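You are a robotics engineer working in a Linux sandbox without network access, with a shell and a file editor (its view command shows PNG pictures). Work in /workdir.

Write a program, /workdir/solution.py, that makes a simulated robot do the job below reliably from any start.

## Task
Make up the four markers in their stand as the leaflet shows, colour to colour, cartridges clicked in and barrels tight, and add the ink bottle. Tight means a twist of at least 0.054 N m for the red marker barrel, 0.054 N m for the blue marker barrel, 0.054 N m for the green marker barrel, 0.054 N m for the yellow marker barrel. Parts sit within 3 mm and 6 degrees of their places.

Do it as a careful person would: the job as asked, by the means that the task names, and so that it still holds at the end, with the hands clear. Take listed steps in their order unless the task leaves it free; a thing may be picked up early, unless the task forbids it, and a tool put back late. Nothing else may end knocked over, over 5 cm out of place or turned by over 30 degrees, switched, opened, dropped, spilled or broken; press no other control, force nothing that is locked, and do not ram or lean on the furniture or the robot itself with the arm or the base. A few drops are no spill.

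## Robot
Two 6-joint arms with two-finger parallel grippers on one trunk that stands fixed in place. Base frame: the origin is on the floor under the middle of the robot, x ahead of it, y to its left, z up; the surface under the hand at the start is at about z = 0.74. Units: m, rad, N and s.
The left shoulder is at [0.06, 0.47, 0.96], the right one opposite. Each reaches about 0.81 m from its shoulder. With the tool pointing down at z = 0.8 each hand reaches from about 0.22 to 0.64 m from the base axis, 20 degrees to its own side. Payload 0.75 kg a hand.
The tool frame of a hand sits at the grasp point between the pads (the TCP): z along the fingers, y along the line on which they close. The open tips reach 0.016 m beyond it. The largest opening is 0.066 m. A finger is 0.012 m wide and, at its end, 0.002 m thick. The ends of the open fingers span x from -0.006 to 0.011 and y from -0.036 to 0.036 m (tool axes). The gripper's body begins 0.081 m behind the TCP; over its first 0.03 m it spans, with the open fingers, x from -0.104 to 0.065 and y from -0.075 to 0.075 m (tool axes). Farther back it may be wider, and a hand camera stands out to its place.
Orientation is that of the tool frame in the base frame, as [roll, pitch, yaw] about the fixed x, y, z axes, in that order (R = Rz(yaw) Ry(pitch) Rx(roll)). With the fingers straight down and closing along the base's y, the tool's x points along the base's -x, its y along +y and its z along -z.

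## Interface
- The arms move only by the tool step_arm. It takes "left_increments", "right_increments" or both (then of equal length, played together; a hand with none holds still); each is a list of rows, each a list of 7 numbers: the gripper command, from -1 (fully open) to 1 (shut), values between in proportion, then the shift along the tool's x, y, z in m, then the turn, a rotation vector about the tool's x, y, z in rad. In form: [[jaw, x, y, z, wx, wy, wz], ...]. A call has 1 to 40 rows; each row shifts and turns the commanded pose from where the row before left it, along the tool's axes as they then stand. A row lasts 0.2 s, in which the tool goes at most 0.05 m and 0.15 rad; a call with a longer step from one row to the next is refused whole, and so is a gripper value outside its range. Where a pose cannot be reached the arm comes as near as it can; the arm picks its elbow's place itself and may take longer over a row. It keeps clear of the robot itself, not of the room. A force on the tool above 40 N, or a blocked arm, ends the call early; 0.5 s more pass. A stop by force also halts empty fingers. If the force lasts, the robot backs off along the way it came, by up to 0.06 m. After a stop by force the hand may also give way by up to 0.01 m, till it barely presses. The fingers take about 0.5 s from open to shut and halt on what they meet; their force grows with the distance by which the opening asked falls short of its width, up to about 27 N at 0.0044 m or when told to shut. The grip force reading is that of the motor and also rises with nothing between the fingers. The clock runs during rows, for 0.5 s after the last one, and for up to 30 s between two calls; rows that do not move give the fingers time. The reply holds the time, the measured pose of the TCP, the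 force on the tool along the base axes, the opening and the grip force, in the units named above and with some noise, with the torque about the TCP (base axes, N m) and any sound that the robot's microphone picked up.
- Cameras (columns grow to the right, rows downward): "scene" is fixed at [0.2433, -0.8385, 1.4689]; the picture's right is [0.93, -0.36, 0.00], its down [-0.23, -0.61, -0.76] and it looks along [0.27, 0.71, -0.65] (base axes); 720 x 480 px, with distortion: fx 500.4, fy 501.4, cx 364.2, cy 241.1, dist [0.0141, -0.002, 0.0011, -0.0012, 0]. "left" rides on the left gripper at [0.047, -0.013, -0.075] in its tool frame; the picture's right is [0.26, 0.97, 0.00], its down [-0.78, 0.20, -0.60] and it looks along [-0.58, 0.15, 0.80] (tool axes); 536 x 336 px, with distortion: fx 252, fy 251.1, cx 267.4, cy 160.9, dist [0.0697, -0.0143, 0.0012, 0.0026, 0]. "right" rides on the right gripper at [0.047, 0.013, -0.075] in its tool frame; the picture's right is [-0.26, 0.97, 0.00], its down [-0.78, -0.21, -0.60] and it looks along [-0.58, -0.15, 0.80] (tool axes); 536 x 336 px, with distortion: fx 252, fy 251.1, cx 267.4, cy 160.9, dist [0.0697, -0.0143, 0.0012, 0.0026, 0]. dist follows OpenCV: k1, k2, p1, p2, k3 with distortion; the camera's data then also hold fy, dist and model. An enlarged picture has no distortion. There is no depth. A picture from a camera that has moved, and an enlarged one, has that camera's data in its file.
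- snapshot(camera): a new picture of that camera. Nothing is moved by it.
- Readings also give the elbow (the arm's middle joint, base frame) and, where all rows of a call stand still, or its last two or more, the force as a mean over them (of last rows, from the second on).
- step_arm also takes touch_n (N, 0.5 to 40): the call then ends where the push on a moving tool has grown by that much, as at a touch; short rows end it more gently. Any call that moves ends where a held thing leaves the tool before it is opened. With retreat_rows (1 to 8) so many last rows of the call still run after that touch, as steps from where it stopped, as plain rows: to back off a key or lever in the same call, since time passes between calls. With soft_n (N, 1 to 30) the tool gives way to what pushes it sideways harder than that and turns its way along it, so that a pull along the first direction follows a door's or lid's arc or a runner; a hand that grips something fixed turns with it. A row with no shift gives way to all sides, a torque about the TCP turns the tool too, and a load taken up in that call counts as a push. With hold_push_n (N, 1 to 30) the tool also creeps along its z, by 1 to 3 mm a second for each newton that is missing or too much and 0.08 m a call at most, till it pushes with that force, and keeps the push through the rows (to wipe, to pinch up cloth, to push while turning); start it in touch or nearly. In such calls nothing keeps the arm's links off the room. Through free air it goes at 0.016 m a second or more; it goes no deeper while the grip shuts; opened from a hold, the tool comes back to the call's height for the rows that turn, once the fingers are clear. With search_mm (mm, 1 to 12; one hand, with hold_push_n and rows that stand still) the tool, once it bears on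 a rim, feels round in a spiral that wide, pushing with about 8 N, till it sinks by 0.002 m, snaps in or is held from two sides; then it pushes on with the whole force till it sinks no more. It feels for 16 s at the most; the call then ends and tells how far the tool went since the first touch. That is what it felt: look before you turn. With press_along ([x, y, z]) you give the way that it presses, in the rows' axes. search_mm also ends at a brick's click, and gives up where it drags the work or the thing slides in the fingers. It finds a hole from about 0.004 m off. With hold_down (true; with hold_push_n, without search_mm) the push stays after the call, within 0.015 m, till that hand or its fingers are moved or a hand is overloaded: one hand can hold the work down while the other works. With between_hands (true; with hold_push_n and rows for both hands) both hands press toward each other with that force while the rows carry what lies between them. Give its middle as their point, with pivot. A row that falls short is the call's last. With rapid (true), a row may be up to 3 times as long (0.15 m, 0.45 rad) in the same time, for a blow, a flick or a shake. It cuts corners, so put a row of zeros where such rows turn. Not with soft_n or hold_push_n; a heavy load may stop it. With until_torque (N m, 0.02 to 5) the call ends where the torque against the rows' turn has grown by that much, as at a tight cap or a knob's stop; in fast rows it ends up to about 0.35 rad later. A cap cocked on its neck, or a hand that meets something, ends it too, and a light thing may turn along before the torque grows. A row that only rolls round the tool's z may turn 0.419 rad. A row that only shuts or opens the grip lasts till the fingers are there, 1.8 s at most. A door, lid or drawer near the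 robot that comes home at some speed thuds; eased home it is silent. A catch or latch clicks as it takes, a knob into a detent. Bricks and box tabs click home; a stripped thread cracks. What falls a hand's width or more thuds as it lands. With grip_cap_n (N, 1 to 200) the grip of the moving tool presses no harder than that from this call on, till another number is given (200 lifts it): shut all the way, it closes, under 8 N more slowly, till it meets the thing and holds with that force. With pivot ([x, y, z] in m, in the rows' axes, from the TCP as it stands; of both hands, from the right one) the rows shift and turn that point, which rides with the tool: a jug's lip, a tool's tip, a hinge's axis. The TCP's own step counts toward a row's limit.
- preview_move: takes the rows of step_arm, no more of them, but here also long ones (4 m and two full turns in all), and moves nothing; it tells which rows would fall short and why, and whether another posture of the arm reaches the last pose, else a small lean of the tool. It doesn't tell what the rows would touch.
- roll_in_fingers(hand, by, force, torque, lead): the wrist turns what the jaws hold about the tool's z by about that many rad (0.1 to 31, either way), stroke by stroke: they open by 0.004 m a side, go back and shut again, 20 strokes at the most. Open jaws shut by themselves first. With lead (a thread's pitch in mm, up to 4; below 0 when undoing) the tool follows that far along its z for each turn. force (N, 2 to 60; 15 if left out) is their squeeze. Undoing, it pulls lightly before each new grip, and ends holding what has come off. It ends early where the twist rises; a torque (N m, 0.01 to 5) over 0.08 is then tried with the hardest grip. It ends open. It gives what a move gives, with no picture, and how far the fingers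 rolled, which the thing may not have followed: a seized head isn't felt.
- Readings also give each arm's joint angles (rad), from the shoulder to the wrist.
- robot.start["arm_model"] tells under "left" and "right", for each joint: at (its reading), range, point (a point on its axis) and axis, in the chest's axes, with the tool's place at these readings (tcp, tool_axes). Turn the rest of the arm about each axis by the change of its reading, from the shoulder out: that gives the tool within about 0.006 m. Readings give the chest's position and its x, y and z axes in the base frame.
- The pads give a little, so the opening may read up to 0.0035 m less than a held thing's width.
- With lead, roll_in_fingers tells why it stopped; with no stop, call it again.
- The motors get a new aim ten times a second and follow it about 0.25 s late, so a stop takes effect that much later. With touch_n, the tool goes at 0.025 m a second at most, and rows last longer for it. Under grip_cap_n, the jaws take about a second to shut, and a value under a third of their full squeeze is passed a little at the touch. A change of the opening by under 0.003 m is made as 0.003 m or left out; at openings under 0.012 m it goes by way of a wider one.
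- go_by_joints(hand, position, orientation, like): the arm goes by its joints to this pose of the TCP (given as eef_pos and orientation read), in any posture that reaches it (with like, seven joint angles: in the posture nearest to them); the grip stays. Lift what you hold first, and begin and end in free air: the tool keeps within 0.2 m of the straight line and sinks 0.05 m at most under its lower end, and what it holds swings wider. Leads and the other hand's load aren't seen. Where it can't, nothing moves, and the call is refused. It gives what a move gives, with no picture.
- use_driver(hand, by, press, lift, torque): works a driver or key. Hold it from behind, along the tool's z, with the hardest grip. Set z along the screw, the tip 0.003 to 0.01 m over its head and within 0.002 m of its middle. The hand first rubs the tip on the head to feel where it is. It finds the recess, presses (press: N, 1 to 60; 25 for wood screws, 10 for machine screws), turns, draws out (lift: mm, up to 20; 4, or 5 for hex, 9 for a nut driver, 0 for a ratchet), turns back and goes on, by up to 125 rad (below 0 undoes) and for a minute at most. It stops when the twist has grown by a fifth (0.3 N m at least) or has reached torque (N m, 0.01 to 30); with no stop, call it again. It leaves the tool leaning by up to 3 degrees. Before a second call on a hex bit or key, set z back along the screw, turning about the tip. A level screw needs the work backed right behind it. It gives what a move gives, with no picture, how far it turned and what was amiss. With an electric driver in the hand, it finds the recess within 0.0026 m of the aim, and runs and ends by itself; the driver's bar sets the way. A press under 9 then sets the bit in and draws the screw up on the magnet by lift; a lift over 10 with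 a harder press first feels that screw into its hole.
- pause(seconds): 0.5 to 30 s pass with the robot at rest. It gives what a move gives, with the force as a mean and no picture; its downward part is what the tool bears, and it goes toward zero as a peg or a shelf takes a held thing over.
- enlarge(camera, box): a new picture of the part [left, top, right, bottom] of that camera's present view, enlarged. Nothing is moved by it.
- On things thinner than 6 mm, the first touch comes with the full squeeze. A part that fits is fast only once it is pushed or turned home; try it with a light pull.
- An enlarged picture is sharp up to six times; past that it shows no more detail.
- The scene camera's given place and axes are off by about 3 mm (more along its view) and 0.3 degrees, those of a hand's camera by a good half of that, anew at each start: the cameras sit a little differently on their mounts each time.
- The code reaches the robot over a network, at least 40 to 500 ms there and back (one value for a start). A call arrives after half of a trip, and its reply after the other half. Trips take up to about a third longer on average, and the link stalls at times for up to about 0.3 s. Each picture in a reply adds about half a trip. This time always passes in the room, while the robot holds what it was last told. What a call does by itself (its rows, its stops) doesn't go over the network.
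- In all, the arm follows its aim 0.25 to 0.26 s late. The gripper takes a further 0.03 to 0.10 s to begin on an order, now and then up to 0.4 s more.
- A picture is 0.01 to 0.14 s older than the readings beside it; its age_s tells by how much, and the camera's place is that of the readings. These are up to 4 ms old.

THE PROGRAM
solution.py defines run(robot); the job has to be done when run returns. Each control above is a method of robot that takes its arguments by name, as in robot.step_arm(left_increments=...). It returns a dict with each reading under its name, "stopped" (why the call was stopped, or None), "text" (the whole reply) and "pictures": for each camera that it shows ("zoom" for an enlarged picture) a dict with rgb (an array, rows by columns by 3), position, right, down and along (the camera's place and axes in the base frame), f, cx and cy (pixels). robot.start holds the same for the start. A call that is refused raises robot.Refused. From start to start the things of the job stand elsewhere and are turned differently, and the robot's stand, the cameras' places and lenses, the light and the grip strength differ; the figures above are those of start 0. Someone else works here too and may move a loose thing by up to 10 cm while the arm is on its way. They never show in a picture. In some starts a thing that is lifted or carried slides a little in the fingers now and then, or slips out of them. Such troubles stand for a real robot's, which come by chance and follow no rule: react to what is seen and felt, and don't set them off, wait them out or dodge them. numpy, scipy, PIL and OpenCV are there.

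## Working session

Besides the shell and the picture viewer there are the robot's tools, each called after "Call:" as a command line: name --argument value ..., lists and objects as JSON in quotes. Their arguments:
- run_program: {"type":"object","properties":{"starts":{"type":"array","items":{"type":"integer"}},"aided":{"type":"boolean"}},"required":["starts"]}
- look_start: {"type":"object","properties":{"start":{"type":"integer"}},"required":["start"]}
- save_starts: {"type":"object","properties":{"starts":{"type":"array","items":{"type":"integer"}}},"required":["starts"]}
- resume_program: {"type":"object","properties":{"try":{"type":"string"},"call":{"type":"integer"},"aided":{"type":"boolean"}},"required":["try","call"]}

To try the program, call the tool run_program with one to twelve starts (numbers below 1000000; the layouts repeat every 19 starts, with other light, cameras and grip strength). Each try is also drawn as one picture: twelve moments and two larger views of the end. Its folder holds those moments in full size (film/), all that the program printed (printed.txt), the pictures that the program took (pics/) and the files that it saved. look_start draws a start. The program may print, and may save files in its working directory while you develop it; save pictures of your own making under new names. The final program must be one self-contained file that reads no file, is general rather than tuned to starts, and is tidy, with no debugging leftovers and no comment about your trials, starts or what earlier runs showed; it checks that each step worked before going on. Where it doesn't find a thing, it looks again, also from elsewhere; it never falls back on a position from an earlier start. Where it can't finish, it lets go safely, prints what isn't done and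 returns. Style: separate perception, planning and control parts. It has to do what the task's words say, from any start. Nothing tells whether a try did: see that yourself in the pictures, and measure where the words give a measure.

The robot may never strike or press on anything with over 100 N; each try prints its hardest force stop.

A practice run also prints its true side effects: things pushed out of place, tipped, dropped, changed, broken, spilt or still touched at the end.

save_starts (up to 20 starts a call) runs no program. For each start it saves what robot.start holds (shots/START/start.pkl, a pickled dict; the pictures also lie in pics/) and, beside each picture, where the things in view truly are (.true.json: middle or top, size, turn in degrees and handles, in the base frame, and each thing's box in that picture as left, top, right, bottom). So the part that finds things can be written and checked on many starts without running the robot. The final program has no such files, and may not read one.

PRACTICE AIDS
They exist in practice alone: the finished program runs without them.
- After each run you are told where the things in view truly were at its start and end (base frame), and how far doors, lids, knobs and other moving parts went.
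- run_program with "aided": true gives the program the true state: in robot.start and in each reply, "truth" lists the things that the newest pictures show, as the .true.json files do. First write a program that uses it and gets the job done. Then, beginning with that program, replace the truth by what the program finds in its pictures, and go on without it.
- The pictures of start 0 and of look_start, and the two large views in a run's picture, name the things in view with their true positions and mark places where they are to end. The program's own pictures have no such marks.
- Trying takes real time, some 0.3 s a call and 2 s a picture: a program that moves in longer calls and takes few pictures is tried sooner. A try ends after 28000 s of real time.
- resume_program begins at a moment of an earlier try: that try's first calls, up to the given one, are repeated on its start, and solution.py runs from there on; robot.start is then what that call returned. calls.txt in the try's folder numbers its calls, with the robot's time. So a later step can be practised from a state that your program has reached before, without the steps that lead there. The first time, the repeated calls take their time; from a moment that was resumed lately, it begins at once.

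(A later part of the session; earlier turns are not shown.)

```bash
cd /workdir && cat src/h_hand.py
```

```text
# ======================================================================
# Control: an arm at work in the scene, looking, taking and putting
# ======================================================================

GENTLE_GRIP, FULL_GRIP = 5, 200
SUNK = {NIB: 0.031, CARTRIDGE: 0.010, BARREL: 0.0, BOTTLE: 0.013}   # the height up to which a seated part is hidden
# How far over its seat, beside it and aslant a part may appear: once it is fitted, and when it has only been put in.
FITTED = (0.003, 0.0035, 0.08)
PUT_IN = {NIB: FITTED, CARTRIDGE: (0.004, 0.006, 0.15), BARREL: (0.014, 0.008, 0.2), BOTTLE: FITTED}
PROBES = np.vstack([np.zeros((2, 3)), 0.001 * ring(3), 0.0015 * ring(3, math.pi / 3)])   # where to try for a hole
SCREWING_PAD = np.array([0.0012, 0.0, 0.013])   # nearly on the wrist's axis, yet well within the pads
WRIST_SWEEP = 2.7
TIGHT, TIGHT_ENOUGH = 0.22, 0.17   # N m at the wrist's motor, which also has up to 0.11 N m of friction to overcome


class Hand:
    """An arm with its camera in the scene. `held` is the part in its fingers, `grasp` that part's pose in the tool."""

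    def __init__(self, arm, scene):
        self.arm, self.kin, self.scene = arm, arm.kin, scene
        self.side = float(np.sign(arm.kin.shoulder[1]))
        self.held = self.grasp = self.partner = None
        self.fumbles = 0   # setbacks with the present grasp

    # ---- getting about

    def points(self):
        points = hand_points(self.arm.opening)
        return points if self.held is None else np.vstack([points, apply(self.grasp, self.held.shape.hull())])

    def go(self, goal):
        """Go through free air to a tool pose or to joint angles."""
        q = self.kin.inverse(goal) if goal.ndim == 2 else goal
        others = arm_points(self.partner.kin, self.partner.arm.joints, self.partner.points())
        stations = None if q is None else route(self.kin, self.scene, self.arm.joints, q, self.points(), others)
        if stations is None:
            raise Trouble(f"no free way for the {self.arm.name} arm")
        self.arm.swing(*stations)

    def rest_joints(self):
        return self.kin.inverse(pose(pointing(0.0), [0.3, self.side * 0.55, 1.0]))

    def parked(self):
        return effort(self.rest_joints(), self.arm.joints) < 0.25

    def park(self):
        if not self.parked():
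            self.go(self.rest_joints())

    def withdraw(self, distance):
        self.arm.glide(backed(self.arm.tool, distance), 0.01)

    def retreat(self):
        """Get into free air from wherever the hand is: empty fingers back off, a held part is lifted."""
        arm = self.arm
        self.still_holds()
        arm.relax()
        if not self.held and arm.jaw == 1 and arm.opening > 0.004:
            self.let_go()
        for distance in (0.06, 0.04, 0.02):
            goal = raised(arm.tool, distance) if self.held else backed(arm.tool, distance)
            if self.kin.inverse(goal) is not None:
                arm.glide(goal, 0.008)
                return

    # ---- looking

    def best_lookout(self, poses, points):
        """Of some tool poses, the free one that shows the most of some points; earlier ones win a tie."""
        hand, scores = self.points(), []
        for rank, T in enumerate(poses):
            free = self.kin.inverse(T, 0.03) is not None and self.scene.clearance(apply(T, hand)) > 0.012
            scores.append(in_sight(self.arm.blank_view(T), points) - 0.01 * rank if free else -math.inf)
        if max(scores) < 0:
            raise Trouble("no free place to look from")
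        return poses[int(np.argmax(scores))]

    def look_at(self, target, distance=0.28, unlike=(), slant=0.0):
        """A picture of a place from the handiest viewpoint at about a slant that isn't near any in `unlike`."""
        if not self.held and self.arm.jaw > -1:
            self.arm.grip(FULL_OPENING)
        options = viewpoints(self.kin, self.arm.mount, self.scene, target, [distance, 1.3 * distance], self.points())
        if not options:
            return None
        here = self.arm.joints

        def cost(q):
            eye = (self.kin.forward(q) @ self.arm.mount)[:3, 3]
            likeness_of_views = sum(max(0.0, 1 - norm(eye - view.frame[:3, 3]) / 0.15) for view in unlike)
            off_slant = abs(angle_between(eye - target, EZ) - slant)
            return effort(q, here) + 8 * norm(eye - target) + 3 * likeness_of_views + 3 * off_slant

        self.go(min(options, key=cost))
        view = self.arm.look()
        return hiding(view, [(self.held.shape, view.tool @ self.grasp)]) if self.held else view

    def sightings(self, count=7):
        """See the stand from very different postures; the same pictures show the camera's seat and its white."""
        arm, views = self.arm, []
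        options = viewpoints(self.kin, arm.mount, self.scene, self.scene.stand[:3, 3], (0.23, 0.3, 0.38), self.points())
        for q in varied_tour(options, arm.joints, count) if options else []:
            self.go(q)
            views.append(arm.look())
        if views:
            arm.mount, arm.white = camera_mount(views, arm.given_mount), np.median([view.white for view in views], 0)
        for view in views:
            arm.corrected(view).white = arm.white
            dbg("calib", view, None, None)
        return views, [Sighting(self.kin, view, fit) for view in views for fit in [find_stand(view)] if fit]

    def stand_in(self, view, slack=0.004, if_shown=False):
        """The stand's exact pose in a picture, where it has to be about where it was; the scene learns of it."""
        scene = self.scene
        things = [(part.shape, part.T) for part in scene.things() if part.in_stand]
        things += [(self.held.shape, view.tool @ self.grasp)] if self.held else []
        reach = slack * view.focal[0] / norm(view.frame[:3, 3] - scene.stand[:3, 3])
        fit = fit_outline([hiding(view, things)], lambda eye: stand_outline(eye, scene.filled()), scene.stand,
                          [slack, slack, 0.002, 0.008, 0.008, 5 * slack], (2 * reach + 4, reach + 3, 4, 3, 2))
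        dbg("stand", view, fit, scene.stand)
        if if_shown and fit.tried < 40:
            return scene.stand
        if fit.support < 0.55 or fit.count < 15:
            raise Trouble("the stand isn't where it was")
        scene.put_stand(fit.T)
        return fit.T

    def view_stand(self, tool):
        """See the stand from a little above and behind a tool pose, with the hand turned much as it is there."""
        ahead = unit((tool @ self.arm.mount)[:3, 2] * [1, 1, 0])
        poses = [pose(rot(np.cross(EZ, ahead) * dip) @ tool[:3, :3], tool[:3, 3] + EZ * up - ahead * back)
                 for dip in (0.0, 0.3, 0.6) for up in (0.03, 0.05, 0.015) for back in (0.0, 0.04, 0.08, 0.12)]
        marks = apply(self.scene.stand, [[x, y, 0] for x in np.linspace(-0.12, 0.12, 7) for y in (-0.035, 0.0, 0.035)])
        best = self.best_lookout(poses, marks)
        if in_sight(self.arm.blank_view(best), marks) > 0.15:
            self.go(best)
            view = self.arm.look()
        else:
            view = self.look_at(self.scene.stand[:3, 3], 0.24)
        if view is None:
            raise Trouble("no free place to look from")
        self.stand_in(view, 0.006)
        return view

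    def still_holds(self):
        """Whether a part is between the fingers; one that has slipped out is to be looked for under them."""
        if self.held and self.arm.opening < 0.004:
            self.held.last_seen, self.held = apply(self.arm.tool, PAD), None
        return self.held is not None

    def check_held(self):
        """See how the held part sits in the fingers."""
        part, arm = self.held, self.arm
        if not self.still_holds():
            raise Trouble(f"the {part.name} isn't in the fingers")
        view = arm.look(apply(arm.tool @ self.grasp, part.shape.hull(0.01)), 4.0)
        fit = find_held(view, part.shape, part.colour, self.grasp)
        dbg("held", view, fit, view.tool @ self.grasp, part)
        grasp = inv(view.tool) @ fit.T
        if fit.support > 0.55:
            self.grasp = grasp
        elif fit.support < 0.25 or norm(grasp[:3, 3] - self.grasp[:3, 3]) > 0.003:
            raise Trouble(f"the {part.name} isn't held as it should be")

    def inspect(self, part, tool):
        """Look closely at a loose part and its neighbours, with the hand turned as it will take it.

        Returns whether the part is about as it was thought to be.
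        """
        arm, scene = self.arm, self.scene
        around = apply(part.T, part.shape.hull(0.008))
        offsets = [(x, 0.0, -back) for back in (0.06, 0.09, 0.13) for x in (0.02, 0.0, 0.04)]
        self.go(self.best_lookout([tool @ shift(*offset) for offset in offsets], around))
        view = arm.look(apply(part.T, part.shape.hull(0.03)), 3.0)
        fits = [refit_part(view, part.shape, part.colour, part.T, (0.005, 0.003, 0.08), 0.005)]
        if fits[0].support < 0.85:
            fits += find_parts(view, part.shape, part.colour, scene.floor, lambda point: norm(point - part.middle) < 0.1)
        fit = max(fits, key=lambda fit: fit.support * fit.count ** 0.25)
        dbg("inspect", view, fit, part.T, part)
        if fit.support < 0.6:
            part.lose()
            raise Trouble(f"the {part.name} isn't where it was")
        as_thought = all(norm(apply(fit.T, end) - apply(part.T, end)) < 0.018 for end in (0 * EZ, part.shape.length * EZ))
        scene.rest(part, fit.T, close=as_thought)
        for other in scene.things():
            if other is not part and not other.in_stand and norm(other.middle - part.middle) < 0.08:
                fit = fit_part([view], other.shape, other.colour, other.T, (0.004, 0.001, 0.02), 0.005)
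                if fit.support > 0.6 and fit.count > 20:
                    scene.rest(other, fit.T)
        scene.add_collars(find_collars(view, scene.on_board))
        return as_thought

    # ---- taking and letting go

    def take(self, part, pick):
        """Close in along the fingers, pinch the part and lift it."""
        arm, tool = self.arm, pick.tool
        arm.grip(pick.opening)
        self.go(backed(tool, 0.04))
        arm.glide(backed(tool, 0.02), 0.01)
        arm.settle(backed(tool, 0.02), PAD)
        sheathed = part.shape is CARTRIDGE and part.upright
        if sheathed:   # come to it from below, so that no joint has to reverse while it is drawn out of its collar
            arm.glide(raised(tool, -0.005), 0.006)
            arm.glide(tool, 0.006)
            arm.settle(tool, PAD, 0.001, 0.004, 0.04, free=False)
        else:
            arm.glide(raised(tool, 0.007), 0.006)
            arm.lower(tool, PAD)
        gap = arm.gap_to(tool, PAD)[:3]
        dbg("take", arm, tool)
        if norm(gap) > (0.006 if sheathed else 0.004):
            raise Trouble(f"the fingers didn't get to the {part.name}")
        arm.grip(0.0, 2, grip_cap_n=GENTLE_GRIP if pick.leave is not None else FULL_GRIP)
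        dbg("shut", arm, tool)
        self.held, self.grasp, self.fumbles = part, inv(arm.tool) @ part.T, 0
        if part.upright and part.shape in (CARTRIDGE, BARREL) and self.scene.on_board(part.middle):
            self.scene.add_collars([pose(p=part.T[:3, 3])])   # its collar or peg stays behind
        part.lose()
        up = raised(arm.tool, GRIPS[part.shape][3])
        arm.glide(up, 0.006)
        dbg("lifted", arm, up)

    def receive(self):
        """Take over the part that the other hand holds."""
        giver, arm, part = self.partner, self.arm, self.partner.held
        for _ in range(3):   # the part may shift in the fingers on the way
            given = giver.grasp
            way = best_handover(giver.kin, self.kin, self.scene, part, given)
            if way is None:
                raise Trouble(f"the {part.name} can't be handed over as it is held")
            giver.go(way[1])
            giver.check_held()
            change = untwist(inv(given) @ giver.grasp)
            if norm(change[:3]) < 0.003 and norm(change[3:]) < 0.14:
                break
        T, grasp = giver.arm.tool @ giver.grasp, way[2]
        arm.grip(2 * part.shape.radius + MEETING_SLACK)
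        self.go(backed(T @ inv(grasp), 0.08))
        for back in (0.04, 0.022):
            arm.glide(backed(T @ inv(grasp), back), 0.01)
            view = arm.look(apply(T, part.shape.hull(0.008)), 4.0)
            view.hidden = np.maximum(view.hidden, finger_mask(view, giver.arm.tool, giver.arm.opening))
            fit = find_offered(view, part.shape, part.colour, T)
            dbg("meet", view, fit, T, part)
            if fit.support > 0.5:
                T = fit.T
        tool = T @ inv(grasp)
        arm.settle(backed(tool, 0.02), PAD, vertical=0.0015)
        arm.glide(tool, 0.006)
        if norm(arm.settle(tool, PAD, 0.001, 0.001, 0.04, free=False)) < 0.004:
            arm.grip(0.0, 2, grip_cap_n=FULL_GRIP)
        dbg("received", arm, tool)
        if not 0.004 < arm.opening < 2 * part.shape.radius + 0.004:
            raise Trouble(f"the {arm.name} hand didn't get hold of the {part.name}")
        self.held, self.grasp, self.fumbles = part, inv(arm.tool) @ T, 0
        giver.let_go()
        giver.withdraw(0.07)
        self.check_held()

    def put_down(self, T):
        """Leave the held part on the table or a board."""
        part, arm, tool = self.held, self.arm, raised(T, 0.0007) @ inv(self.grasp)
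        self.go(raised(tool, 0.03))
        arm.glide(raised(tool, 0.008), 0.006)
        arm.lower(tool, PAD, 0.002, 0.009)
        left = arm.tool @ self.grasp
        self.let_go()
        self.scene.rest(part, left)
        self.withdraw(0.03)

    def let_go(self, slack=0.01):
        self.arm.grip(self.arm.opening + slack, 3)
        self.held = None

    # ---- sliding the stand

    def shove(self, stroke):
        arm, (start, touch, end) = self.arm, stroke.tools(stroke.R)
        arm.grip(0.0, grip_cap_n=GENTLE_GRIP)
        self.go(raised(start, 0.05))
        over = raised(start, STAND_TOP + 0.008 - stroke.start[2])
        arm.glide(over, 0.008)
        arm.settle(over, FINGERTIP, 0.0015, turn=0.04)
        arm.glide(start, 0.005)
        dbg("down", arm, start)
        arm.drag(end, FINGERTIP, 4.0 if stroke.in_hole else 0.0)
        self.scene.put_stand(stroke.stand)
        free = pose(p=start[:3, 3] - touch[:3, 3]) @ arm.tool
        arm.glide(free, 0.008)
        arm.glide(raised(free, 0.06), 0.01)

    # ---- putting a part into the stand

    def approach_seat(self):
        """Bring the held part to over its seat. Returns its pose when seated, in the stand's frame."""
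        part, scene = self.held, self.scene
        seating = best_seating(self.kin, scene, part, self.grasp)
        if seating is None:
            raise Trouble(f"the {part.name} can't be put in as it is held")
        place = inv(scene.stand) @ seating[1] @ self.grasp
        self.view_stand(raised(seating[1], HOVER[part.shape]))
        self.go(raised(scene.stand @ place, HOVER[part.shape] + RUN_UP) @ inv(self.grasp))
        return place

    def align(self, place):
        """See the held part, start downward and see the stand. Returns the tool's pose with the part seated."""
        self.check_held()
        height = (self.arm.tool @ self.grasp)[2, 3] - (self.scene.stand @ place)[2, 3]
        self.arm.glide(raised(self.scene.stand @ place, height - RUN_UP) @ inv(self.grasp), 0.005)
        return self.stand_in(self.arm.look(), 0.003, if_shown=True) @ place @ inv(self.grasp)

    def probe(self, seated):
        """Steer the held part down toward a pose. Returns whether it got past the rim that it has to clear."""
        arm, shape = self.arm, self.held.shape
        foot = apply(self.grasp, EZ * (NIB_POINT if shape is NIB else 0.0))
        if -arm.gap_to(seated, foot)[2] > RIM[shape] + 0.02:
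            arm.glide(raised(seated, RIM[shape] + 0.013), 0.005)
        past = arm.lower(raised(seated, PAST_RIM[shape]), foot, RIM[shape] - PAST_RIM[shape] - 0.002, 0.012)
        dbg("probe", arm, seated, foot)
        return "snap" in arm.link.heard or (past and norm(arm.gap_to(seated, foot)[:2]) < 0.006)

    def insert(self):
        """Put the held part into its seat, feeling for the way in, and let go of it."""
        part, arm, place = self.held, self.arm, self.approach_seat()
        arm.link.heard = ""
        for aside in PROBES:
            seated = self.align(place)
            if self.probe(pose(p=aside) @ seated) and self.still_holds():
                break
            arm.glide(raised(seated, 0.018 - arm.gap_to(seated, PAD)[2]), 0.005)
        else:
            raise Trouble(f"the {part.name} didn't go in")
        if part.shape is BARREL:   # on to the nib's neck, from where turning takes it on; lifting would raise the nib too
            arm.glide(raised(seated, 0.022), 0.005)
            arm.lower(raised(seated, 0.005), self.grasp[:3, 3], 0.002, 0.009)
            dbg("neck", arm, seated, self.grasp[:3, 3])
        part.clicked = "snap" in arm.link.heard
        arm.relax()
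        self.let_go()
        self.scene.put_in(part)
        self.withdraw(0.05)

    def fit_seated(self, part):
        """A part's pose at its seat, by an enlarged picture from where the hand is."""
        scene, shape, seat = self.scene, part.shape, self.scene.seat(part)
        view = self.arm.look(apply(seat, shape.hull(0.03)), 3.0)
        eye = view.frame[:3, 3]
        view = hiding(view, [(other.shape, other.T) for other in scene.things() if other.colour != part.colour
                             and other.in_stand and norm(other.T[:2, 3] - eye[:2]) < norm(seat[:2, 3] - eye[:2])])
        guesses = [raised(turned(seat, roll), up) for up in (0.0, 0.005, 0.011)
                   for roll in np.radians([0, 30] if shape is NIB else [0])]
        guesses += [seat @ pose(rot(0.16 * way), EZ * 0.003) for way in ring(4) if shape is BOTTLE]
        rim = seat[2, 3] + SUNK[shape]
        fits = [fit_part([view], shape, part.colour, T, (0.0015, 0.003, 0.1), 0.004, (rim - T[2, 3], 1.0))
                for T in guesses]
        fit = max(fits, key=lambda fit: fit.support - 0.1 * fit.rms)
        dbg("seat", view, fit, seat, part)
        return fit

    def check_seat(self, part, leeway, at_hand=True):
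        """See, from more places if need be, that a part is in its seat. If it isn't, the scene learns so."""
        scene, views, sightings = self.scene, [], []
        for attempt in range(3 if at_hand else 4):
            if at_hand and attempt == 0:
                views.append(self.view_stand(raised(self.arm.tool, -0.02)))
            else:
                view = self.look_at(apply(scene.stand, [scene.socket(part) / 2, 0.0, 0.03]), 0.24, views, 0.9)
                if view is None:
                    break
                self.stand_in(view, 0.006)
                views.append(view)
            fit = self.fit_seated(part)
            if fit.support > 0.45 and fit.count >= 15:
                sightings.append((fit.support * fit.count, fit.T, scene.misplacement(part, fit.T)))
                if fit.count >= 45 and np.all(sightings[-1][2] < leeway):
                    return
        if not sightings:
            part.lose()
            raise Trouble(f"the {part.name} doesn't show in its seat")
        _, seen, misplacement = best_of(sightings)
        if np.any(misplacement > leeway):
            part.done = False
            if np.any(misplacement > PUT_IN[part.shape]):
                part.T, part.in_stand = seen, False
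            raise Trouble(f"the {part.name} isn't down in its seat")

    # ---- fastening a part that is in its seat

    def come_down_on(self, part, height, pad, wrist=None):
        """Bring the open fingers round the top of a seated part, along its axis. Returns the tool's pose there."""
        arm, scene, here = self.arm, self.scene, self.arm.joints
        options = picks(self.kin, scene, part, 0, height)
        if not options:
            raise Trouble(f"the {part.name} is out of reach")
        pick = max(options, key=lambda pick: pick.merit - effort(self.kin.inverse(pick.tool), here))
        spin = 0.0 if wrist is None else wrist - self.kin.sense * self.kin.inverse(pick.tool)[5]
        place = inv(scene.stand) @ turned(pick.tool @ pose(p=PAD), spin) @ pose(p=-pad)
        arm.grip(pick.width + 0.012)
        self.view_stand(raised(scene.stand @ place, 0.02))
        tool = scene.stand @ place
        self.go(backed(tool, 0.04))
        arm.glide(backed(tool, 0.022), 0.008)
        arm.settle(backed(tool, 0.022), pad)
        arm.glide(tool, 0.006)
        arm.settle(tool, pad, free=False)
        dbg("above", arm, tool)
        return tool

    def close_on(self, part):
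        self.arm.grip(0.0, 2, grip_cap_n=FULL_GRIP)
        if abs(self.arm.opening - 2 * part.shape.radius + 0.0012) > 0.003:
            raise Trouble(f"the fingers didn't close on the {part.name}")

    def click_in(self, part):
        """Press a cartridge into its nib, harder and harder, until it is heard to snap."""
        arm = self.arm
        tool = self.come_down_on(part, 0.054, PAD)
        self.close_on(part)
        arm.link.heard = ""
        for force in (6, 10, 14, 18, 22, 26):
            arm.push(-EZ * force, PAD, 3, 2)
            dbg(f"push {force}", arm, tool)
            if "snap" in arm.link.heard or arm.tool[2, 3] < tool[2, 3] - 0.012:
                break
        part.clicked = "snap" in arm.link.heard
        arm.relax()
        self.let_go()
        self.withdraw(0.05)
        if not part.clicked:
            raise Trouble(f"the {part.name} didn't click")

    def tightened(self):
        """Twist on in small steps; whether what the fingers hold stands up to the full twist, or to all they can give."""
        felt = [0.0]
        for _ in range(14):
            self.arm.roll(0.012, 0.1, 3)
            felt.append(self.arm.twist_felt())
            dbg("twist", round(felt[-1], 3))
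            if np.mean(felt[-2:]) > TIGHT:
                return True
        return np.mean(felt[-6:]) > TIGHT_ENOUGH

    def screw_on(self, part):
        """Turn a barrel stroke by stroke until it is tight."""
        arm, sense, tight = self.arm, self.kin.sense, False
        tool = self.come_down_on(part, 0.068, SCREWING_PAD, -WRIST_SWEEP)
        for _ in range(8):
            self.close_on(part)
            arm.push(-EZ * 2.0, SCREWING_PAD)
            while not tight and sense * arm.joints[5] < WRIST_SWEEP - 0.2:
                ran = arm.roll(WRIST_SWEEP - sense * arm.joints[5], 0.1, until_torque=0.12)
                dbg("rolled", arm, tool);dbg("twist", round(arm.twist_felt(), 3))
                tight = (not ran or arm.twist_felt() > 0.1) and self.tightened()
                if arm.opening < 0.012:
                    raise Trouble(f"the {part.name} slipped from the fingers")
            arm.relax()
            self.let_go()
            if tight:
                break
            arm.roll(-WRIST_SWEEP - sense * arm.joints[5], 0.14)
            arm.settle(tool, SCREWING_PAD, 0.001, turn=0.05, free=False)
        dbg("screwed", _, tight)
        self.withdraw(0.05)
        if not tight:
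            raise Trouble(f"the {part.name} didn't get tight")
```

```bash
cd /workdir && cat src/f_plan.py
```

```text
# ======================================================================
# Planning: the scene, and what the hand would touch in it
# ======================================================================


BODY_FRONT, BODY_TOP = 0.19, 0.855   # the robot's own trunk, with the margin that the arms keep from it
SEAT_HEIGHT = {NIB: -0.030, CARTRIDGE: 0.012, BARREL: 0.012, BOTTLE: -0.012}   # of each part's foot, over the stand's top


def frustum(z0, x0, y0, z1, x1, y1, spacing):
    """Points all over a block with a rectangle at each end; lengths in mm, the result in m."""
    counts = [int(size / spacing) + 2 for size in (np.ptp([*x0, *x1]), np.ptp([*y0, *y1]), abs(z1 - z0))]
    u, v, w = (grid.ravel() for grid in np.meshgrid(*(np.linspace(0, 1, count) for count in counts)))
    ends = [np.column_stack([x[0] + u * (x[1] - x[0]), y[0] + v * (y[1] - y[0]), np.full(len(u), z)])
            for x, y, z in ((x0, y0, z0), (x1, y1, z1))]
    return (ends[0] + w[:, None] * (ends[1] - ends[0]))[(u * (1 - u) * v * (1 - v) * w * (1 - w)) == 0] / 1000


def block(x, y, z, spacing=11):
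    return frustum(z[0], x, y, z[1], x, y, spacing)


def finger_points(fineness):
    return np.vstack([frustum(17.4, (-1.7, 8), (0, 2), 0, (-8, 11.6), (0, 9.5), 5 / fineness),
                      frustum(0, (-8, 11.6), (0, 9.5), -25, (-19, 18), (2, 21), 8 / fineness),
                      frustum(-25, (-24, 24), (3, 24), -68, (-30, 32), (6, 31), 11 / fineness)])


FINGER, FINE_FINGER = finger_points(1), finger_points(3)
HAND_BODY = np.vstack([block((-38, 35), (-81, 81), (-65, -100)), block((35, 69), (-32, 32), (-62, -92)),
                       block((-113, -60), (-28, 28), (-86, -137)), block((-60, 15), (-30, 30), (-100, -130), 15),
                       block((-40, 40), (-40, 40), (-130, -240), 20)])


def hand_points(opening, finger=FINGER):
    finger = finger + EY * opening / 2
    return np.vstack([finger, finger * [1, -1, 1], HAND_BODY])


def box_distance(points, half):
    beyond = np.abs(points) - half
    return np.linalg.norm(np.maximum(beyond, 0), axis=-1) + np.minimum(beyond.max(-1), 0)


class Part:
    """A part and its pose, which is None while the part is in a hand or its whereabouts are unknown."""

    def __init__(self, shape, colour=None, T=None):
        self.shape, self.colour, self.T = shape, colour, T
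        self.name = f"{colour} {shape.kind}" if colour else shape.kind
        self.in_stand = self.clicked = self.done = False
        self.last_seen, self.setbacks = None, 0

    def lose(self):
        self.last_seen, self.T, self.in_stand, self.done = self.middle, None, False, False

    @property
    def middle(self):
        return apply(self.T, EZ * self.shape.length / 2)

    @property
    def upright(self):
        return self.T[2, 2] > 0.8

    def distance(self, points):
        local = apply(inv(self.T), points)
        low, high, radius = self.shape.cylinders.T
        out = np.hypot(local[:, 0], local[:, 1])[:, None] - radius
        beyond = np.maximum(low - local[:, 2:], local[:, 2:] - high)
        return float(np.min(np.hypot(np.maximum(out, 0), np.maximum(beyond, 0)) + np.minimum(np.maximum(out, beyond), 0)))


class Scene:
    """What is known of the things on the table."""

    def __init__(self):
        self.stand = None
        self.parts = {(shape, colour): Part(shape, colour) for shape in (NIB, CARTRIDGE, BARREL) for colour in COLOURS}
        self.parts[BOTTLE, None] = Part(BOTTLE)
        self.collars, self.boards, self.failed_strokes = [], {}, []
        self.front, self.back = 0.3, 0.62
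        self.unseen = 0.84   # the height up to which things that haven't been found yet may stand
        self.level = 0.0   # how much higher than their nominal heights the floors appeared at the last close look

    def things(self):
        return [part for part in [*self.parts.values(), *self.collars] if part.T is not None]

    def in_work_area(self, point):
        return self.front - 0.1 < point[0] < self.back - 0.02 and abs(point[1]) < 0.9

    def on_board(self, point):
        return self.floor(point) == BOARD_TOP

    def add_collars(self, poses):
        for T in poses:
            if all(norm(T[:3, 3] - old.T[:3, 3]) > 0.018 for old in self.collars):
                self.collars.append(Part(COLLAR, None, T))

    def rest(self, part, T, close=False):
        """Take a loose part to be at a pose, set down flat if it nearly is. A close look tells the floor's level."""
        part.T, part.in_stand = T, False
        axis = EZ if part.upright else unit(T[:3, 2] * [1, 1, 0])
        under = part.shape.length / 2 if part.upright else part.shape.radius
        afloat = part.middle[2] - under - self.floor(part.middle)
        if angle_between(axis, T[:3, 2]) < 0.09 and abs(afloat) < 0.006:
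            if close:
                self.level = float(np.clip(afloat, -0.003, 0.003))
            middle = part.middle + EZ * (self.level - afloat)
            part.T = pose(turn_between(T[:3, 2], axis) @ T[:3, :3], middle - axis * part.shape.length / 2)

    def put_stand(self, T):
        """Take the stand, with all that is in it, to be at a new pose."""
        T = stand_pose(place_of(T))
        for part in self.things():
            if part.in_stand:
                part.T = T @ inv(self.stand) @ part.T
        self.stand = T

    def put_board(self, side, T):
        """Take a board, with all that is on it, to be at a new pose."""
        T = stand_pose(place_of(T)) @ shift(z=BOARD_TOP - STAND_TOP)
        if side in self.boards:
            move, back = T @ inv(self.boards[side]), inv(self.boards[side])
            for part in [*self.parts.values(), *self.collars]:
                where = part.last_seen if part.T is None else part.middle
                if where is not None and np.all(np.abs(apply(back, where)[:2]) < BOARD_HALF):
                    part.T, part.last_seen = None if part.T is None else move @ part.T, apply(move, where)
        self.boards[side] = T

    @staticmethod
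    def socket(part):
        """Where along the stand a part belongs."""
        return RECESS_X if part.shape is BOTTLE else SOCKET_X[part.colour]

    def seat(self, part):
        """A part's pose once it is in place."""
        return self.stand @ shift(self.socket(part), 0.0, SEAT_HEIGHT[part.shape])

    def misplacement(self, part, T):
        """How far a part at a pose is over its seat, beside it and aslant."""
        middle = EZ * part.shape.length / 2
        offset = apply(inv(self.seat(part)) @ T, middle) - middle
        return np.array([offset[2], norm(offset[:2]), angle_between(T[:3, 2], EZ)])

    def put_in(self, part):
        part.T, part.in_stand = self.seat(part), True

    def filled(self):
        return [part.colour or "bottle" for part in self.things() if part.in_stand]

    def floor(self, points):
        """Height of the table, or of the board or the stand on it, under points."""
        points = np.asarray(points, float)
        height = np.full(points.shape[:-1], TABLE_Z)
        tops = [(board, BOARD_HALF, BOARD_TOP) for board in self.boards.values()] + [(self.stand, STAND_HALF, STAND_TOP)]
        for T, half, top in tops:
            height[np.all(np.abs(apply(inv(T), points)[..., :2]) < half, axis=-1)] = top
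        return height

    def clearance(self, points, ignore=(), enough=0.03):
        """Least distance of points from the scene, up to `enough`; `ignore` may hold parts, "stand" and "floor"."""
        least = min(enough, np.min(self.back + 0.25 * (points[:, 2] - TABLE_Z) - points[:, 0]))
        points = points[points[:, 2] < 0.885 + enough]
        if not len(points):
            return least
        least = min(least, np.min(np.maximum(points[:, 0] - BODY_FRONT, points[:, 2] - BODY_TOP)),
                    points[:, 2].min() - self.unseen)
        if "floor" not in ignore:
            least = min(least, np.min(points[:, 2] - self.floor(points)) - self.level)
        if "stand" not in ignore:
            local = apply(inv(self.stand), points) + EZ * STAND_HEIGHT / 2
            least = min(least, box_distance(local, (*STAND_HALF, STAND_HEIGHT / 2)).min())
        for part in self.things():
            if part not in ignore:
                near = np.abs(points - part.middle).max(1) < part.shape.length / 2 + part.shape.radius + max(least, 0)
                if near.any():
                    least = min(least, part.distance(points[near]) + (0.0 if part.upright else 0.002))
        return least


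def grasp_pose(lean, height, pad=PAD):
    """A part's pose in the tool frame when pinched at a height; at a positive lean its foot is on the camera's side."""
    up = np.array([-math.sin(lean), 0.0, -math.cos(lean)])
    return pose(np.column_stack([EY, np.cross(up, EY), up]), pad - up * height)


def arm_points(kin, q, points):
    """Points over an arm's forearm and its hand."""
    elbow, wrist = kin.chain(q)[:2]
    forearm = np.linspace(elbow, wrist, 12)[:, None] + 0.035 * np.vstack([np.eye(3), -np.eye(3)])
    return np.vstack([forearm.reshape(-1, 3), apply(kin.forward(q), points)])


def route(kin, scene, start, goal, points, others, margin=0.012):
    """Joint stations that take the hand through free air, clear of the `others` points too, or None."""
    others = cKDTree(others)

    def gap(q):
        cloud = arm_points(kin, q, points)
        return min(scene.clearance(cloud), others.query(cloud, distance_upper_bound=0.06)[0].min() - 0.02)

    def free(a, b):
        count = int(np.max(np.abs(b - a) * [30, 30, 25, 8, 12, 8])) + 2
        needed = np.minimum(margin, np.minimum(gap(a) + 0.004 * np.arange(count), gap(b) + 0.004 * np.arange(count)[::-1]))
        return all(gap(a + (b - a) * k / (count - 1)) > needed[k] - 0.003 for k in range(count))

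    def lifted(q, height):
        over = kin.inverse(raised(kin.forward(q), height))
        return over if over is not None else q - np.array([0, height / 0.5, 0, 0, 0, 0])

    if free(start, goal):
        return [goal]
    for height in (0.04, 0.08, 0.13, 0.2):
        first, last = lifted(start, height), lifted(goal, height)
        if free(start, first) and free(last, goal):
            for tuck in (0.0, 0.25, 0.5):
                middle = (first + last) / 2 - np.array([0, tuck, -0.5 * tuck, 0, 0, 0])
                if free(first, middle) and free(middle, last):
                    return [first, middle, last, goal]
    return None


def merit(kin, scene, poses, points, ignore=()):
    """How good a run of tool poses is for the arm's joints and for clearance (up to 2), or None if it won't do."""
    leeway, gap = 0.25, 0.008
    joints = [kin.inverse(T, 0.04) for T in poses]
    if any(q is None for q in joints) or np.ptp(joints, axis=0).max() > 0.9:
        return None
    for T, q in zip(poses, joints):
        leeway, gap = min(leeway, kin.leeway(q)), scene.clearance(apply(T, points), ignore, gap)
        if gap < 0.0012:
            return None
    return math.sqrt(leeway / 0.25) + math.sqrt(gap / 0.008)


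class Pick:
    """A way to pinch a part: the arm, the tool's pose, the part's width there and the opening to come in with."""

    def __init__(self, merit, kin, tool, width, opening):
        self.merit, self.kin, self.tool, self.width, self.opening = merit, kin, tool, width, opening
        self.leave = None   # where the part is to be put down again, if it is only being moved


def best_pick(options):
    return max(options, key=lambda pick: pick.merit, default=None)


def best_of(ways):
    return max(ways, key=lambda way: way[0], default=None)


def try_pick(kin, scene, part, tool, width, cost=0.0, ignore=()):
    """The pick near a tool pose with the widest opening that there is room for, if there is any."""
    if tool[2, 2] > -0.5 or kin.inverse(tool, 0.04) is None:
        return None
    ignore = [part, *ignore] + (["stand"] if not part.upright and scene.floor(part.middle) == STAND_TOP else [])
    for slack in (0.016, 0.011, 0.007):
        opening = min(width + slack, FULL_OPENING)
        tips = apply(tool, [[x, side * opening / 2, TIP_Z] for side in (-1, 1) for x in TIP_X])
        lift = max(0.0, np.max(scene.floor(tips) + scene.level + 0.0025 - tips[:, 2]))
        if not part.upright and tips[:, 2].reshape(2, 2).min(1).mean() + lift > apply(tool, PAD)[2] - 0.0018:
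            continue
        T = raised(tool, lift)
        poses = [T, backed(T, 0.02), backed(T, 0.05), raised(T, GRIPS[part.shape][3])]
        value = merit(kin, scene, poses, hand_points(opening), ignore)
        if value is not None:
            return Pick(value + 40 * slack - cost, kin, T, width, opening)
    return None


def picks(kin, scene, part, lean, height, cost=0.0, skew=0.0):
    """The ways to pinch a part across its axis at a height, the fingers leaning to it by an angle.

    With a skew they come askew to a lying part, which then swivels as they shut.
    """
    low, high, radii = part.shape.cylinders.T
    width = 2 * radii[(high > height - 0.0065) & (part.upright | (low < height + 0.0065))].max()
    if not part.upright:
        level = math.atan2(-part.T[2, 0], part.T[2, 1])
        turns = [(level + flip + tilt, 3 * abs(tilt)) for flip in (0.0, math.pi) for tilt in (0.0, -0.15, 0.15, -0.3, 0.3)]
    elif part.shape is NIB:
        turns = [(turn, 0.0) for turn in np.arange(6) * math.pi / 3 + math.pi / 6]
    else:
        turns = [(turn, 0.0) for turn in np.arange(24) * math.pi / 12]
    pinch = apply(part.T, EZ * height)
    T = pose(rot(EZ * skew), pinch) @ pose(p=-pinch) @ part.T
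    width = (width + 0.014 * abs(math.sin(skew))) / math.cos(skew)
    options = (try_pick(kin, scene, part, turned(T, turn) @ inv(grasp_pose(math.radians(lean), height)), width,
                        cost + extra) for turn, extra in turns)
    return [pick for pick in options if pick]


def lengthwise_picks(kin, scene, part, cost):
    """The ways to pinch a short lying part by its two ends."""
    if part.upright or part.shape.length > FULL_OPENING - 0.01:
        return []
    options = []
    for sign, tilt in itertools.product((1, -1), (0.0, -0.3, 0.3)):
        y = sign * part.T[:3, 2]
        z = rot(y * tilt) @ unit(y * y[2] - EZ)
        tool = pose(np.column_stack([np.cross(y, z), y, z]), part.middle) @ pose(p=-PAD)
        options.append(try_pick(kin, scene, part, tool, part.shape.length, cost + abs(tilt)))
    return [pick for pick in options if pick]


def wedging_picks(kin, scene, part):
    """The ways to pinch a part that lies along a board's edge: one finger comes down on its flank and rolls it off."""
    if part.upright:
        return []
    across, width, options = unit(np.cross(part.T[:3, 2], EZ)), 2 * part.shape.radius, []
    for way, sign, tilt in itertools.product((across, -across), (1, -1), (0.0, -0.3, 0.3, -0.6, 0.6)):
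        if scene.floor(part.middle - way * (width / 2 + 0.012)) == BOARD_TOP > scene.floor(part.middle):
            pinch = apply(part.T, EZ * 0.6 * part.shape.length) + way * 0.0105
            tool = pose(pointing(heading(sign * part.T[:3, 2]), tilt), pinch) @ pose(p=-PAD)
            options.append(try_pick(kin, scene, part, tool, width, abs(tilt), ["floor"]))
    return [pick for pick in options if pick]


def placements(kin, scene, part, grasp, target, turns, lift):
    """The ways (merit, tool pose) to put a held part at a target, turned about its axis by any of the given angles."""
    points = hand_points(2 * part.shape.radius + 0.009)
    for turn in turns:
        tool = turned(target, turn) @ inv(grasp)
        value = merit(kin, scene, [tool, backed(tool, 0.03), raised(tool, lift)], points, [part])
        if value is not None:
            yield value, tool


def in_sight(view, points):
    """Share of some points that a picture shows clear of its borders and of the fingers."""
    pixels = view.pixels(points)
    ahead = apply(inv(view.frame), points)[:, 2] > 0.02
    return float(np.mean(ahead & view.inside(pixels, 8) & (view.sample(pixels, view.hidden) < 0.5)))


def facing(mount, target, azimuth, elevation, distance, spin=0.0, row=-0.22):
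    """The tool pose whose camera looks down at a target, which then shows a little above the picture's middle."""
    ray = mount[:3, :3] @ unit([0.0, row, 1.0])
    sight = flat(azimuth) * math.cos(elevation) - EZ * math.sin(elevation)
    R = pointing(azimuth, 0.0, spin)
    R = turn_between(R @ ray, sight) @ R
    return pose(R, target - distance * sight - R @ mount[:3, 3])


def viewpoints(kin, mount, scene, target, distances, points, elevations=(0.8, 1.1, 1.4)):
    """Joint angles from which the hand's camera has a target in view, with the hand well clear of everything."""
    found = []
    for distance, elevation, azimuth, spin in itertools.product(
            distances, elevations, np.arange(12) * math.pi / 6, np.arange(4) * math.pi / 2):
        tool = facing(mount, target, azimuth, elevation, distance, spin)
        q = kin.inverse(tool, 0.15) if tool[2, 2] < -0.6 else None
        if q is not None and abs(q[3]) < 1.8 and abs(q[5]) < 2.6:
            cloud = apply(tool, points)
            if cloud[:, 2].min() > 0.85 and scene.clearance(cloud) > 0.025:
                found.append(q)
    return found


def effort(a, b):
    return norm((a - b) * [2.0, 2.0, 2.0, 1.0, 1.0, 0.7])


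def varied_tour(options, start, count):
    """Some of the given joint angles, as unlike each other as may be, in a handy order."""
    chosen, tour = [min(options, key=lambda q: effort(q, start))], [start]
    while len(chosen) < count:
        chosen.append(max(options, key=lambda q: min(effort(q, other) for other in chosen)))
    while chosen:
        tour.append(chosen.pop(int(np.argmin([effort(q, tour[-1]) for q in chosen]))))
    return tour[1:]


# Per kind of part: the height at which to pinch it, the leans of the fingers to it (degrees, the best first) when
# it stands and when it lies, and how far to lift it.
GRIPS = {NIB: (0.038, (30, 20, 40, 50, 10, 0), (48, 52, 44, 56, 60, 64), 0.04),
         CARTRIDGE: (0.053, (15, 20, 10, 25, 30, 0, 36, 42), (50, 54, 46, 58, 62), 0.035),
         BARREL: (0.070, (0, 10, 20, 30, 40), (50, 54, 46, 58, 62), 0.045),
         BOTTLE: (0.055, (0, 10, 20, 30, 40), (50, 54, 46, 58, 62), 0.04)}
OFFER_LEANS = (110, 120, 100, 130, 90)   # of fingers that take a lying part to hand it on, away from its top
OFFER_HEIGHT = {NIB: 0.023, CARTRIDGE: 0.030, BARREL: 0.038, BOTTLE: 0.022}
MEETING_HEIGHT, MEETING_SLACK = 0.90, 0.012
# Heights of a part over its seat: where it hovers, where it meets the rim that it has to clear, where it is past it.
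HOVER = {NIB: 0.036, CARTRIDGE: 0.022, BARREL: 0.072, BOTTLE: 0.025}
RIM = {NIB: 0.012, CARTRIDGE: 0.009, BARREL: 0.062, BOTTLE: 0.012}
PAST_RIM = {NIB: 0.003, CARTRIDGE: 0.0023, BARREL: 0.054, BOTTLE: 0.0027}
RUN_UP = 0.006   # above the hovering height, for the joints to take up their play


def best_seating(kin, scene, part, grasp):
    """The best way (merit, tool pose) to bring a part in a given grasp to its seat, or None."""
    turns = np.arange(6) * math.pi / 3 if part.shape is NIB else np.arange(24) * math.pi / 12
    short = 0.005 if part.shape is NIB else 0.0
    options = placements(kin, scene, part, grasp, raised(scene.seat(part), short), turns, HOVER[part.shape] + RUN_UP - short)
    return best_of((value, raised(tool, -short)) for value, tool in options)


def best_transfer(kin, scene, part, quick=False):
    """The best pick from which a part can go straight to its seat, or None."""
    height, standing, lying_down, _ = GRIPS[part.shape]
    leans, options = standing if part.upright else lying_down, []
    for rank, lean in enumerate(leans[:3] if quick else leans):
        pick = best_pick(picks(kin, scene, part, lean, height, 0.06 * rank))
        seating = pick and best_seating(kin, scene, part, inv(pick.tool) @ part.T)
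        if seating:
            pick.merit += seating[0] - 2
            options.append(pick)
    return best_pick(options)


def free_spots(scene, part, near):
    """Places on the boards and on the table next to them with room for a part, the nearest to a point first."""
    spots = []
    for board in scene.boards.values():
        for x, y in itertools.product(np.arange(-0.12, 0.13, 0.03), np.arange(-0.21, 0.22, 0.03)):
            spot = apply(board, [x, y, 0.0])
            around = spot + ring(8) * (part.shape.length / 2 + 0.008)
            floors = scene.floor(around)
            spot[2] = around[:, 2] = floors.max() + 0.01
            if np.ptp(floors) == 0 and floors[0] < STAND_TOP and around[:, 0].min() > scene.front + 0.01:
                if scene.clearance(np.vstack([around, spot]), [part, "floor"]) > 0.008:
                    spots.append(spot + EZ * (scene.level - 0.01))
    return sorted(spots, key=lambda spot: norm(spot - near))


def best_restaging(kin, scene, part, onward):
    """A pick that moves a part to where `onward()` finds a good way to take it, or None."""
    height, standing, _, lift = GRIPS[part.shape]
    if part.upright:
        options = [pick for rank, lean in enumerate(standing) for pick in picks(kin, scene, part, lean, height, 0.06 * rank)]
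    else:
        options = lengthwise_picks(kin, scene, part, 0.7)
        for skew in (0.0, 0.35, -0.35, 0.7, -0.7):
            for lean, share in itertools.product((90, 75, 105, 60, 120, 45, 135), (0.6, 0.75, 0.45, 0.87, 0.96)):
                cost = 0.004 * abs(lean - 90) + abs(share - 0.6)
                options += picks(kin, scene, part, lean, share * part.shape.length, cost, skew)
            if options:
                break
    pick = best_pick(options or wedging_picks(kin, scene, part))
    if pick is None:
        return None
    was, ways = part.T, []
    ground = pose(p=part.middle - EZ * (part.shape.length / 2 if part.upright else part.shape.radius))
    for rank, spot in enumerate(free_spots(scene, part, part.middle)[::2]):
        for turn in np.arange(-3, 5) * math.pi / 4:
            move = pose(rot(EZ * turn), spot) @ inv(ground)
            tool = move @ pick.tool
            down = merit(kin, scene, [tool, raised(tool, lift)], hand_points(pick.opening), [part, "floor"])
            if down is not None:
                part.T = move @ was
                following = onward()
                part.T = was
                if following:
                    ways.append((down + following.merit - 0.03 * rank - 0.03 * abs(turn), move @ was))
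        if len(ways) > 8:
            break
    if not ways:
        return None
    pick.leave = best_of(ways)[1]
    return pick


def meetings(shape, given):
    """The grasps (merit, grasp) in which a second hand can take a part by its top from a hand that holds it."""
    width = 2 * shape.radius
    other = cKDTree(apply(inv(given), hand_points(width + 0.004, FINE_FINGER)))
    points, found = np.vstack([hand_points(width), hand_points(width + MEETING_SLACK)]), []
    needed = np.where(points[:, 2] > -0.012, 0.0025, 0.012)
    turns = np.arange(6) * math.pi / 3 + math.pi / 6 if shape is NIB else np.arange(12) * math.pi / 6
    for lean, turn in itertools.product((0, 15, 30), turns):
        grasp = turned(grasp_pose(math.radians(lean), GRIPS[shape][0]), turn)
        room = min(np.min(other.query(apply(inv(grasp), points - EZ * back), distance_upper_bound=0.04)[0] / needed)
                   for back in (0.0, 0.015, 0.04))
        if room > 1:
            found.append((0.5 * min(room, 2.5) - 0.02 * abs(lean - 15), grasp))
    return sorted(found, key=lambda way: -way[0])


def best_handover(giver, taker, scene, part, given):
    """The best way (merit, giver's tool pose, taker's grasp) to pass a held part on in the air, or None."""
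    ways, side = [], np.sign(taker.shoulder[1])
    for value, grasp in meetings(part.shape, given):
        seating = best_seating(taker, scene, part, grasp)
        if seating is None:
            continue
        for x, azimuth, tilt, spin in itertools.product((0.37, 0.43), -side * np.radians([60, 90, 120]),
                                                        (0.4, 0.7, 1.0), np.arange(12) * math.pi / 6):
            taking = pose(pointing(azimuth, tilt, spin), [x, 0.0, MEETING_HEIGHT])
            giving = taking @ grasp @ inv(given)
            joints = [giver.inverse(giving, 0.15), taker.inverse(taking, 0.15)]
            if all(q is not None for q in joints) and giver.inverse(backed(giving, 0.08), 0.1) is not None:
                if taker.inverse(backed(taking, 0.08), 0.1) is not None:
                    ease = sum(min(kin.leeway(q), 0.4) - 0.1 * abs(q[3]) for kin, q in zip((giver, taker), joints))
                    ways.append((value + seating[0] + ease, giving, grasp))
        if len(ways) > 40:
            break
    for way in sorted(ways, key=lambda way: -way[0]):
        if all(scene.clearance(apply(T, hand_points(0.03))) > 0.02 for T in (way[1], way[1] @ given @ inv(way[2]))):
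            return way
    return None


def best_offer(giver, taker, scene, part, quick=False):
    """The best pick of a lying part from which the other hand can take it over and seat it, or None."""
    options = [pick for rank, lean in enumerate(OFFER_LEANS[:1] if quick else OFFER_LEANS) for sign in (1, -1)
               for pick in picks(giver, scene, part, sign * lean, OFFER_HEIGHT[part.shape], 0.08 * rank)]
    for pick in sorted(options, key=lambda pick: -pick.merit)[:4]:
        if quick or best_handover(giver, taker, scene, part, inv(pick.tool) @ part.T):
            return pick
    return None


def best_fetch(arms, scene, part, quick=False):
    """The best pick by one of the arms (left, right) from which a part gets to its seat, or None."""
    options = []
    for giver, taker in (arms, arms[::-1]):
        ways = [(best_transfer(giver, scene, part, quick), giver, 0.0 if part.upright else 1.5)]
        if not part.upright:
            ways.append((best_offer(giver, taker, scene, part, quick), taker, 0.0))
        for pick, seater, cost in ways:
            if pick:
                pick.merit -= cost + 0.5 * (seater is arms[0])
                options.append(pick)
    return best_pick(options)


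def best_move(arms, scene, parts):
    """Which of some loose parts to take next and how: on to its seat if any can be, else to a better place."""
    options = [(part, best_fetch(arms, scene, part)) for part in parts]
    if not any(pick for _, pick in options):
        options = [(part, best_restaging(kin, scene, part, lambda: best_fetch(arms, scene, part, True)))
                   for part in parts for kin in arms]
    return max(((part, pick) for part, pick in options if pick), default=(None, None),
               key=lambda option: option[1].merit - option[0].setbacks)


def best_laying(kin, scene, part, grasp):
    """The pose in which to leave a held part at a free spot so that it has the least way to fall, or None."""
    points, ways = hand_points(2 * part.shape.radius + 0.012), []
    hull = apply(grasp, part.shape.hull())
    for spot in free_spots(scene, part, kin.shoulder + 0.45 * EX)[:12]:
        for tilt, spin in itertools.product((0.0, 0.45, 0.9), np.arange(4) * math.pi / 2):
            R = pointing(heading(spot - kin.shoulder), tilt, spin)
            middle, under = R @ hull.mean(0), min((hull @ R[2]).min(), (points @ R[2]).min() - 0.004)
            tool = pose(R, spot - [middle[0], middle[1], under])
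            value = merit(kin, scene, [tool, raised(tool, 0.04)], points, [part])
            if value is not None:
                ways.append((value - 100 * (middle[2] - under), tool @ grasp))
    return best_of(ways)[1] if ways else None
```

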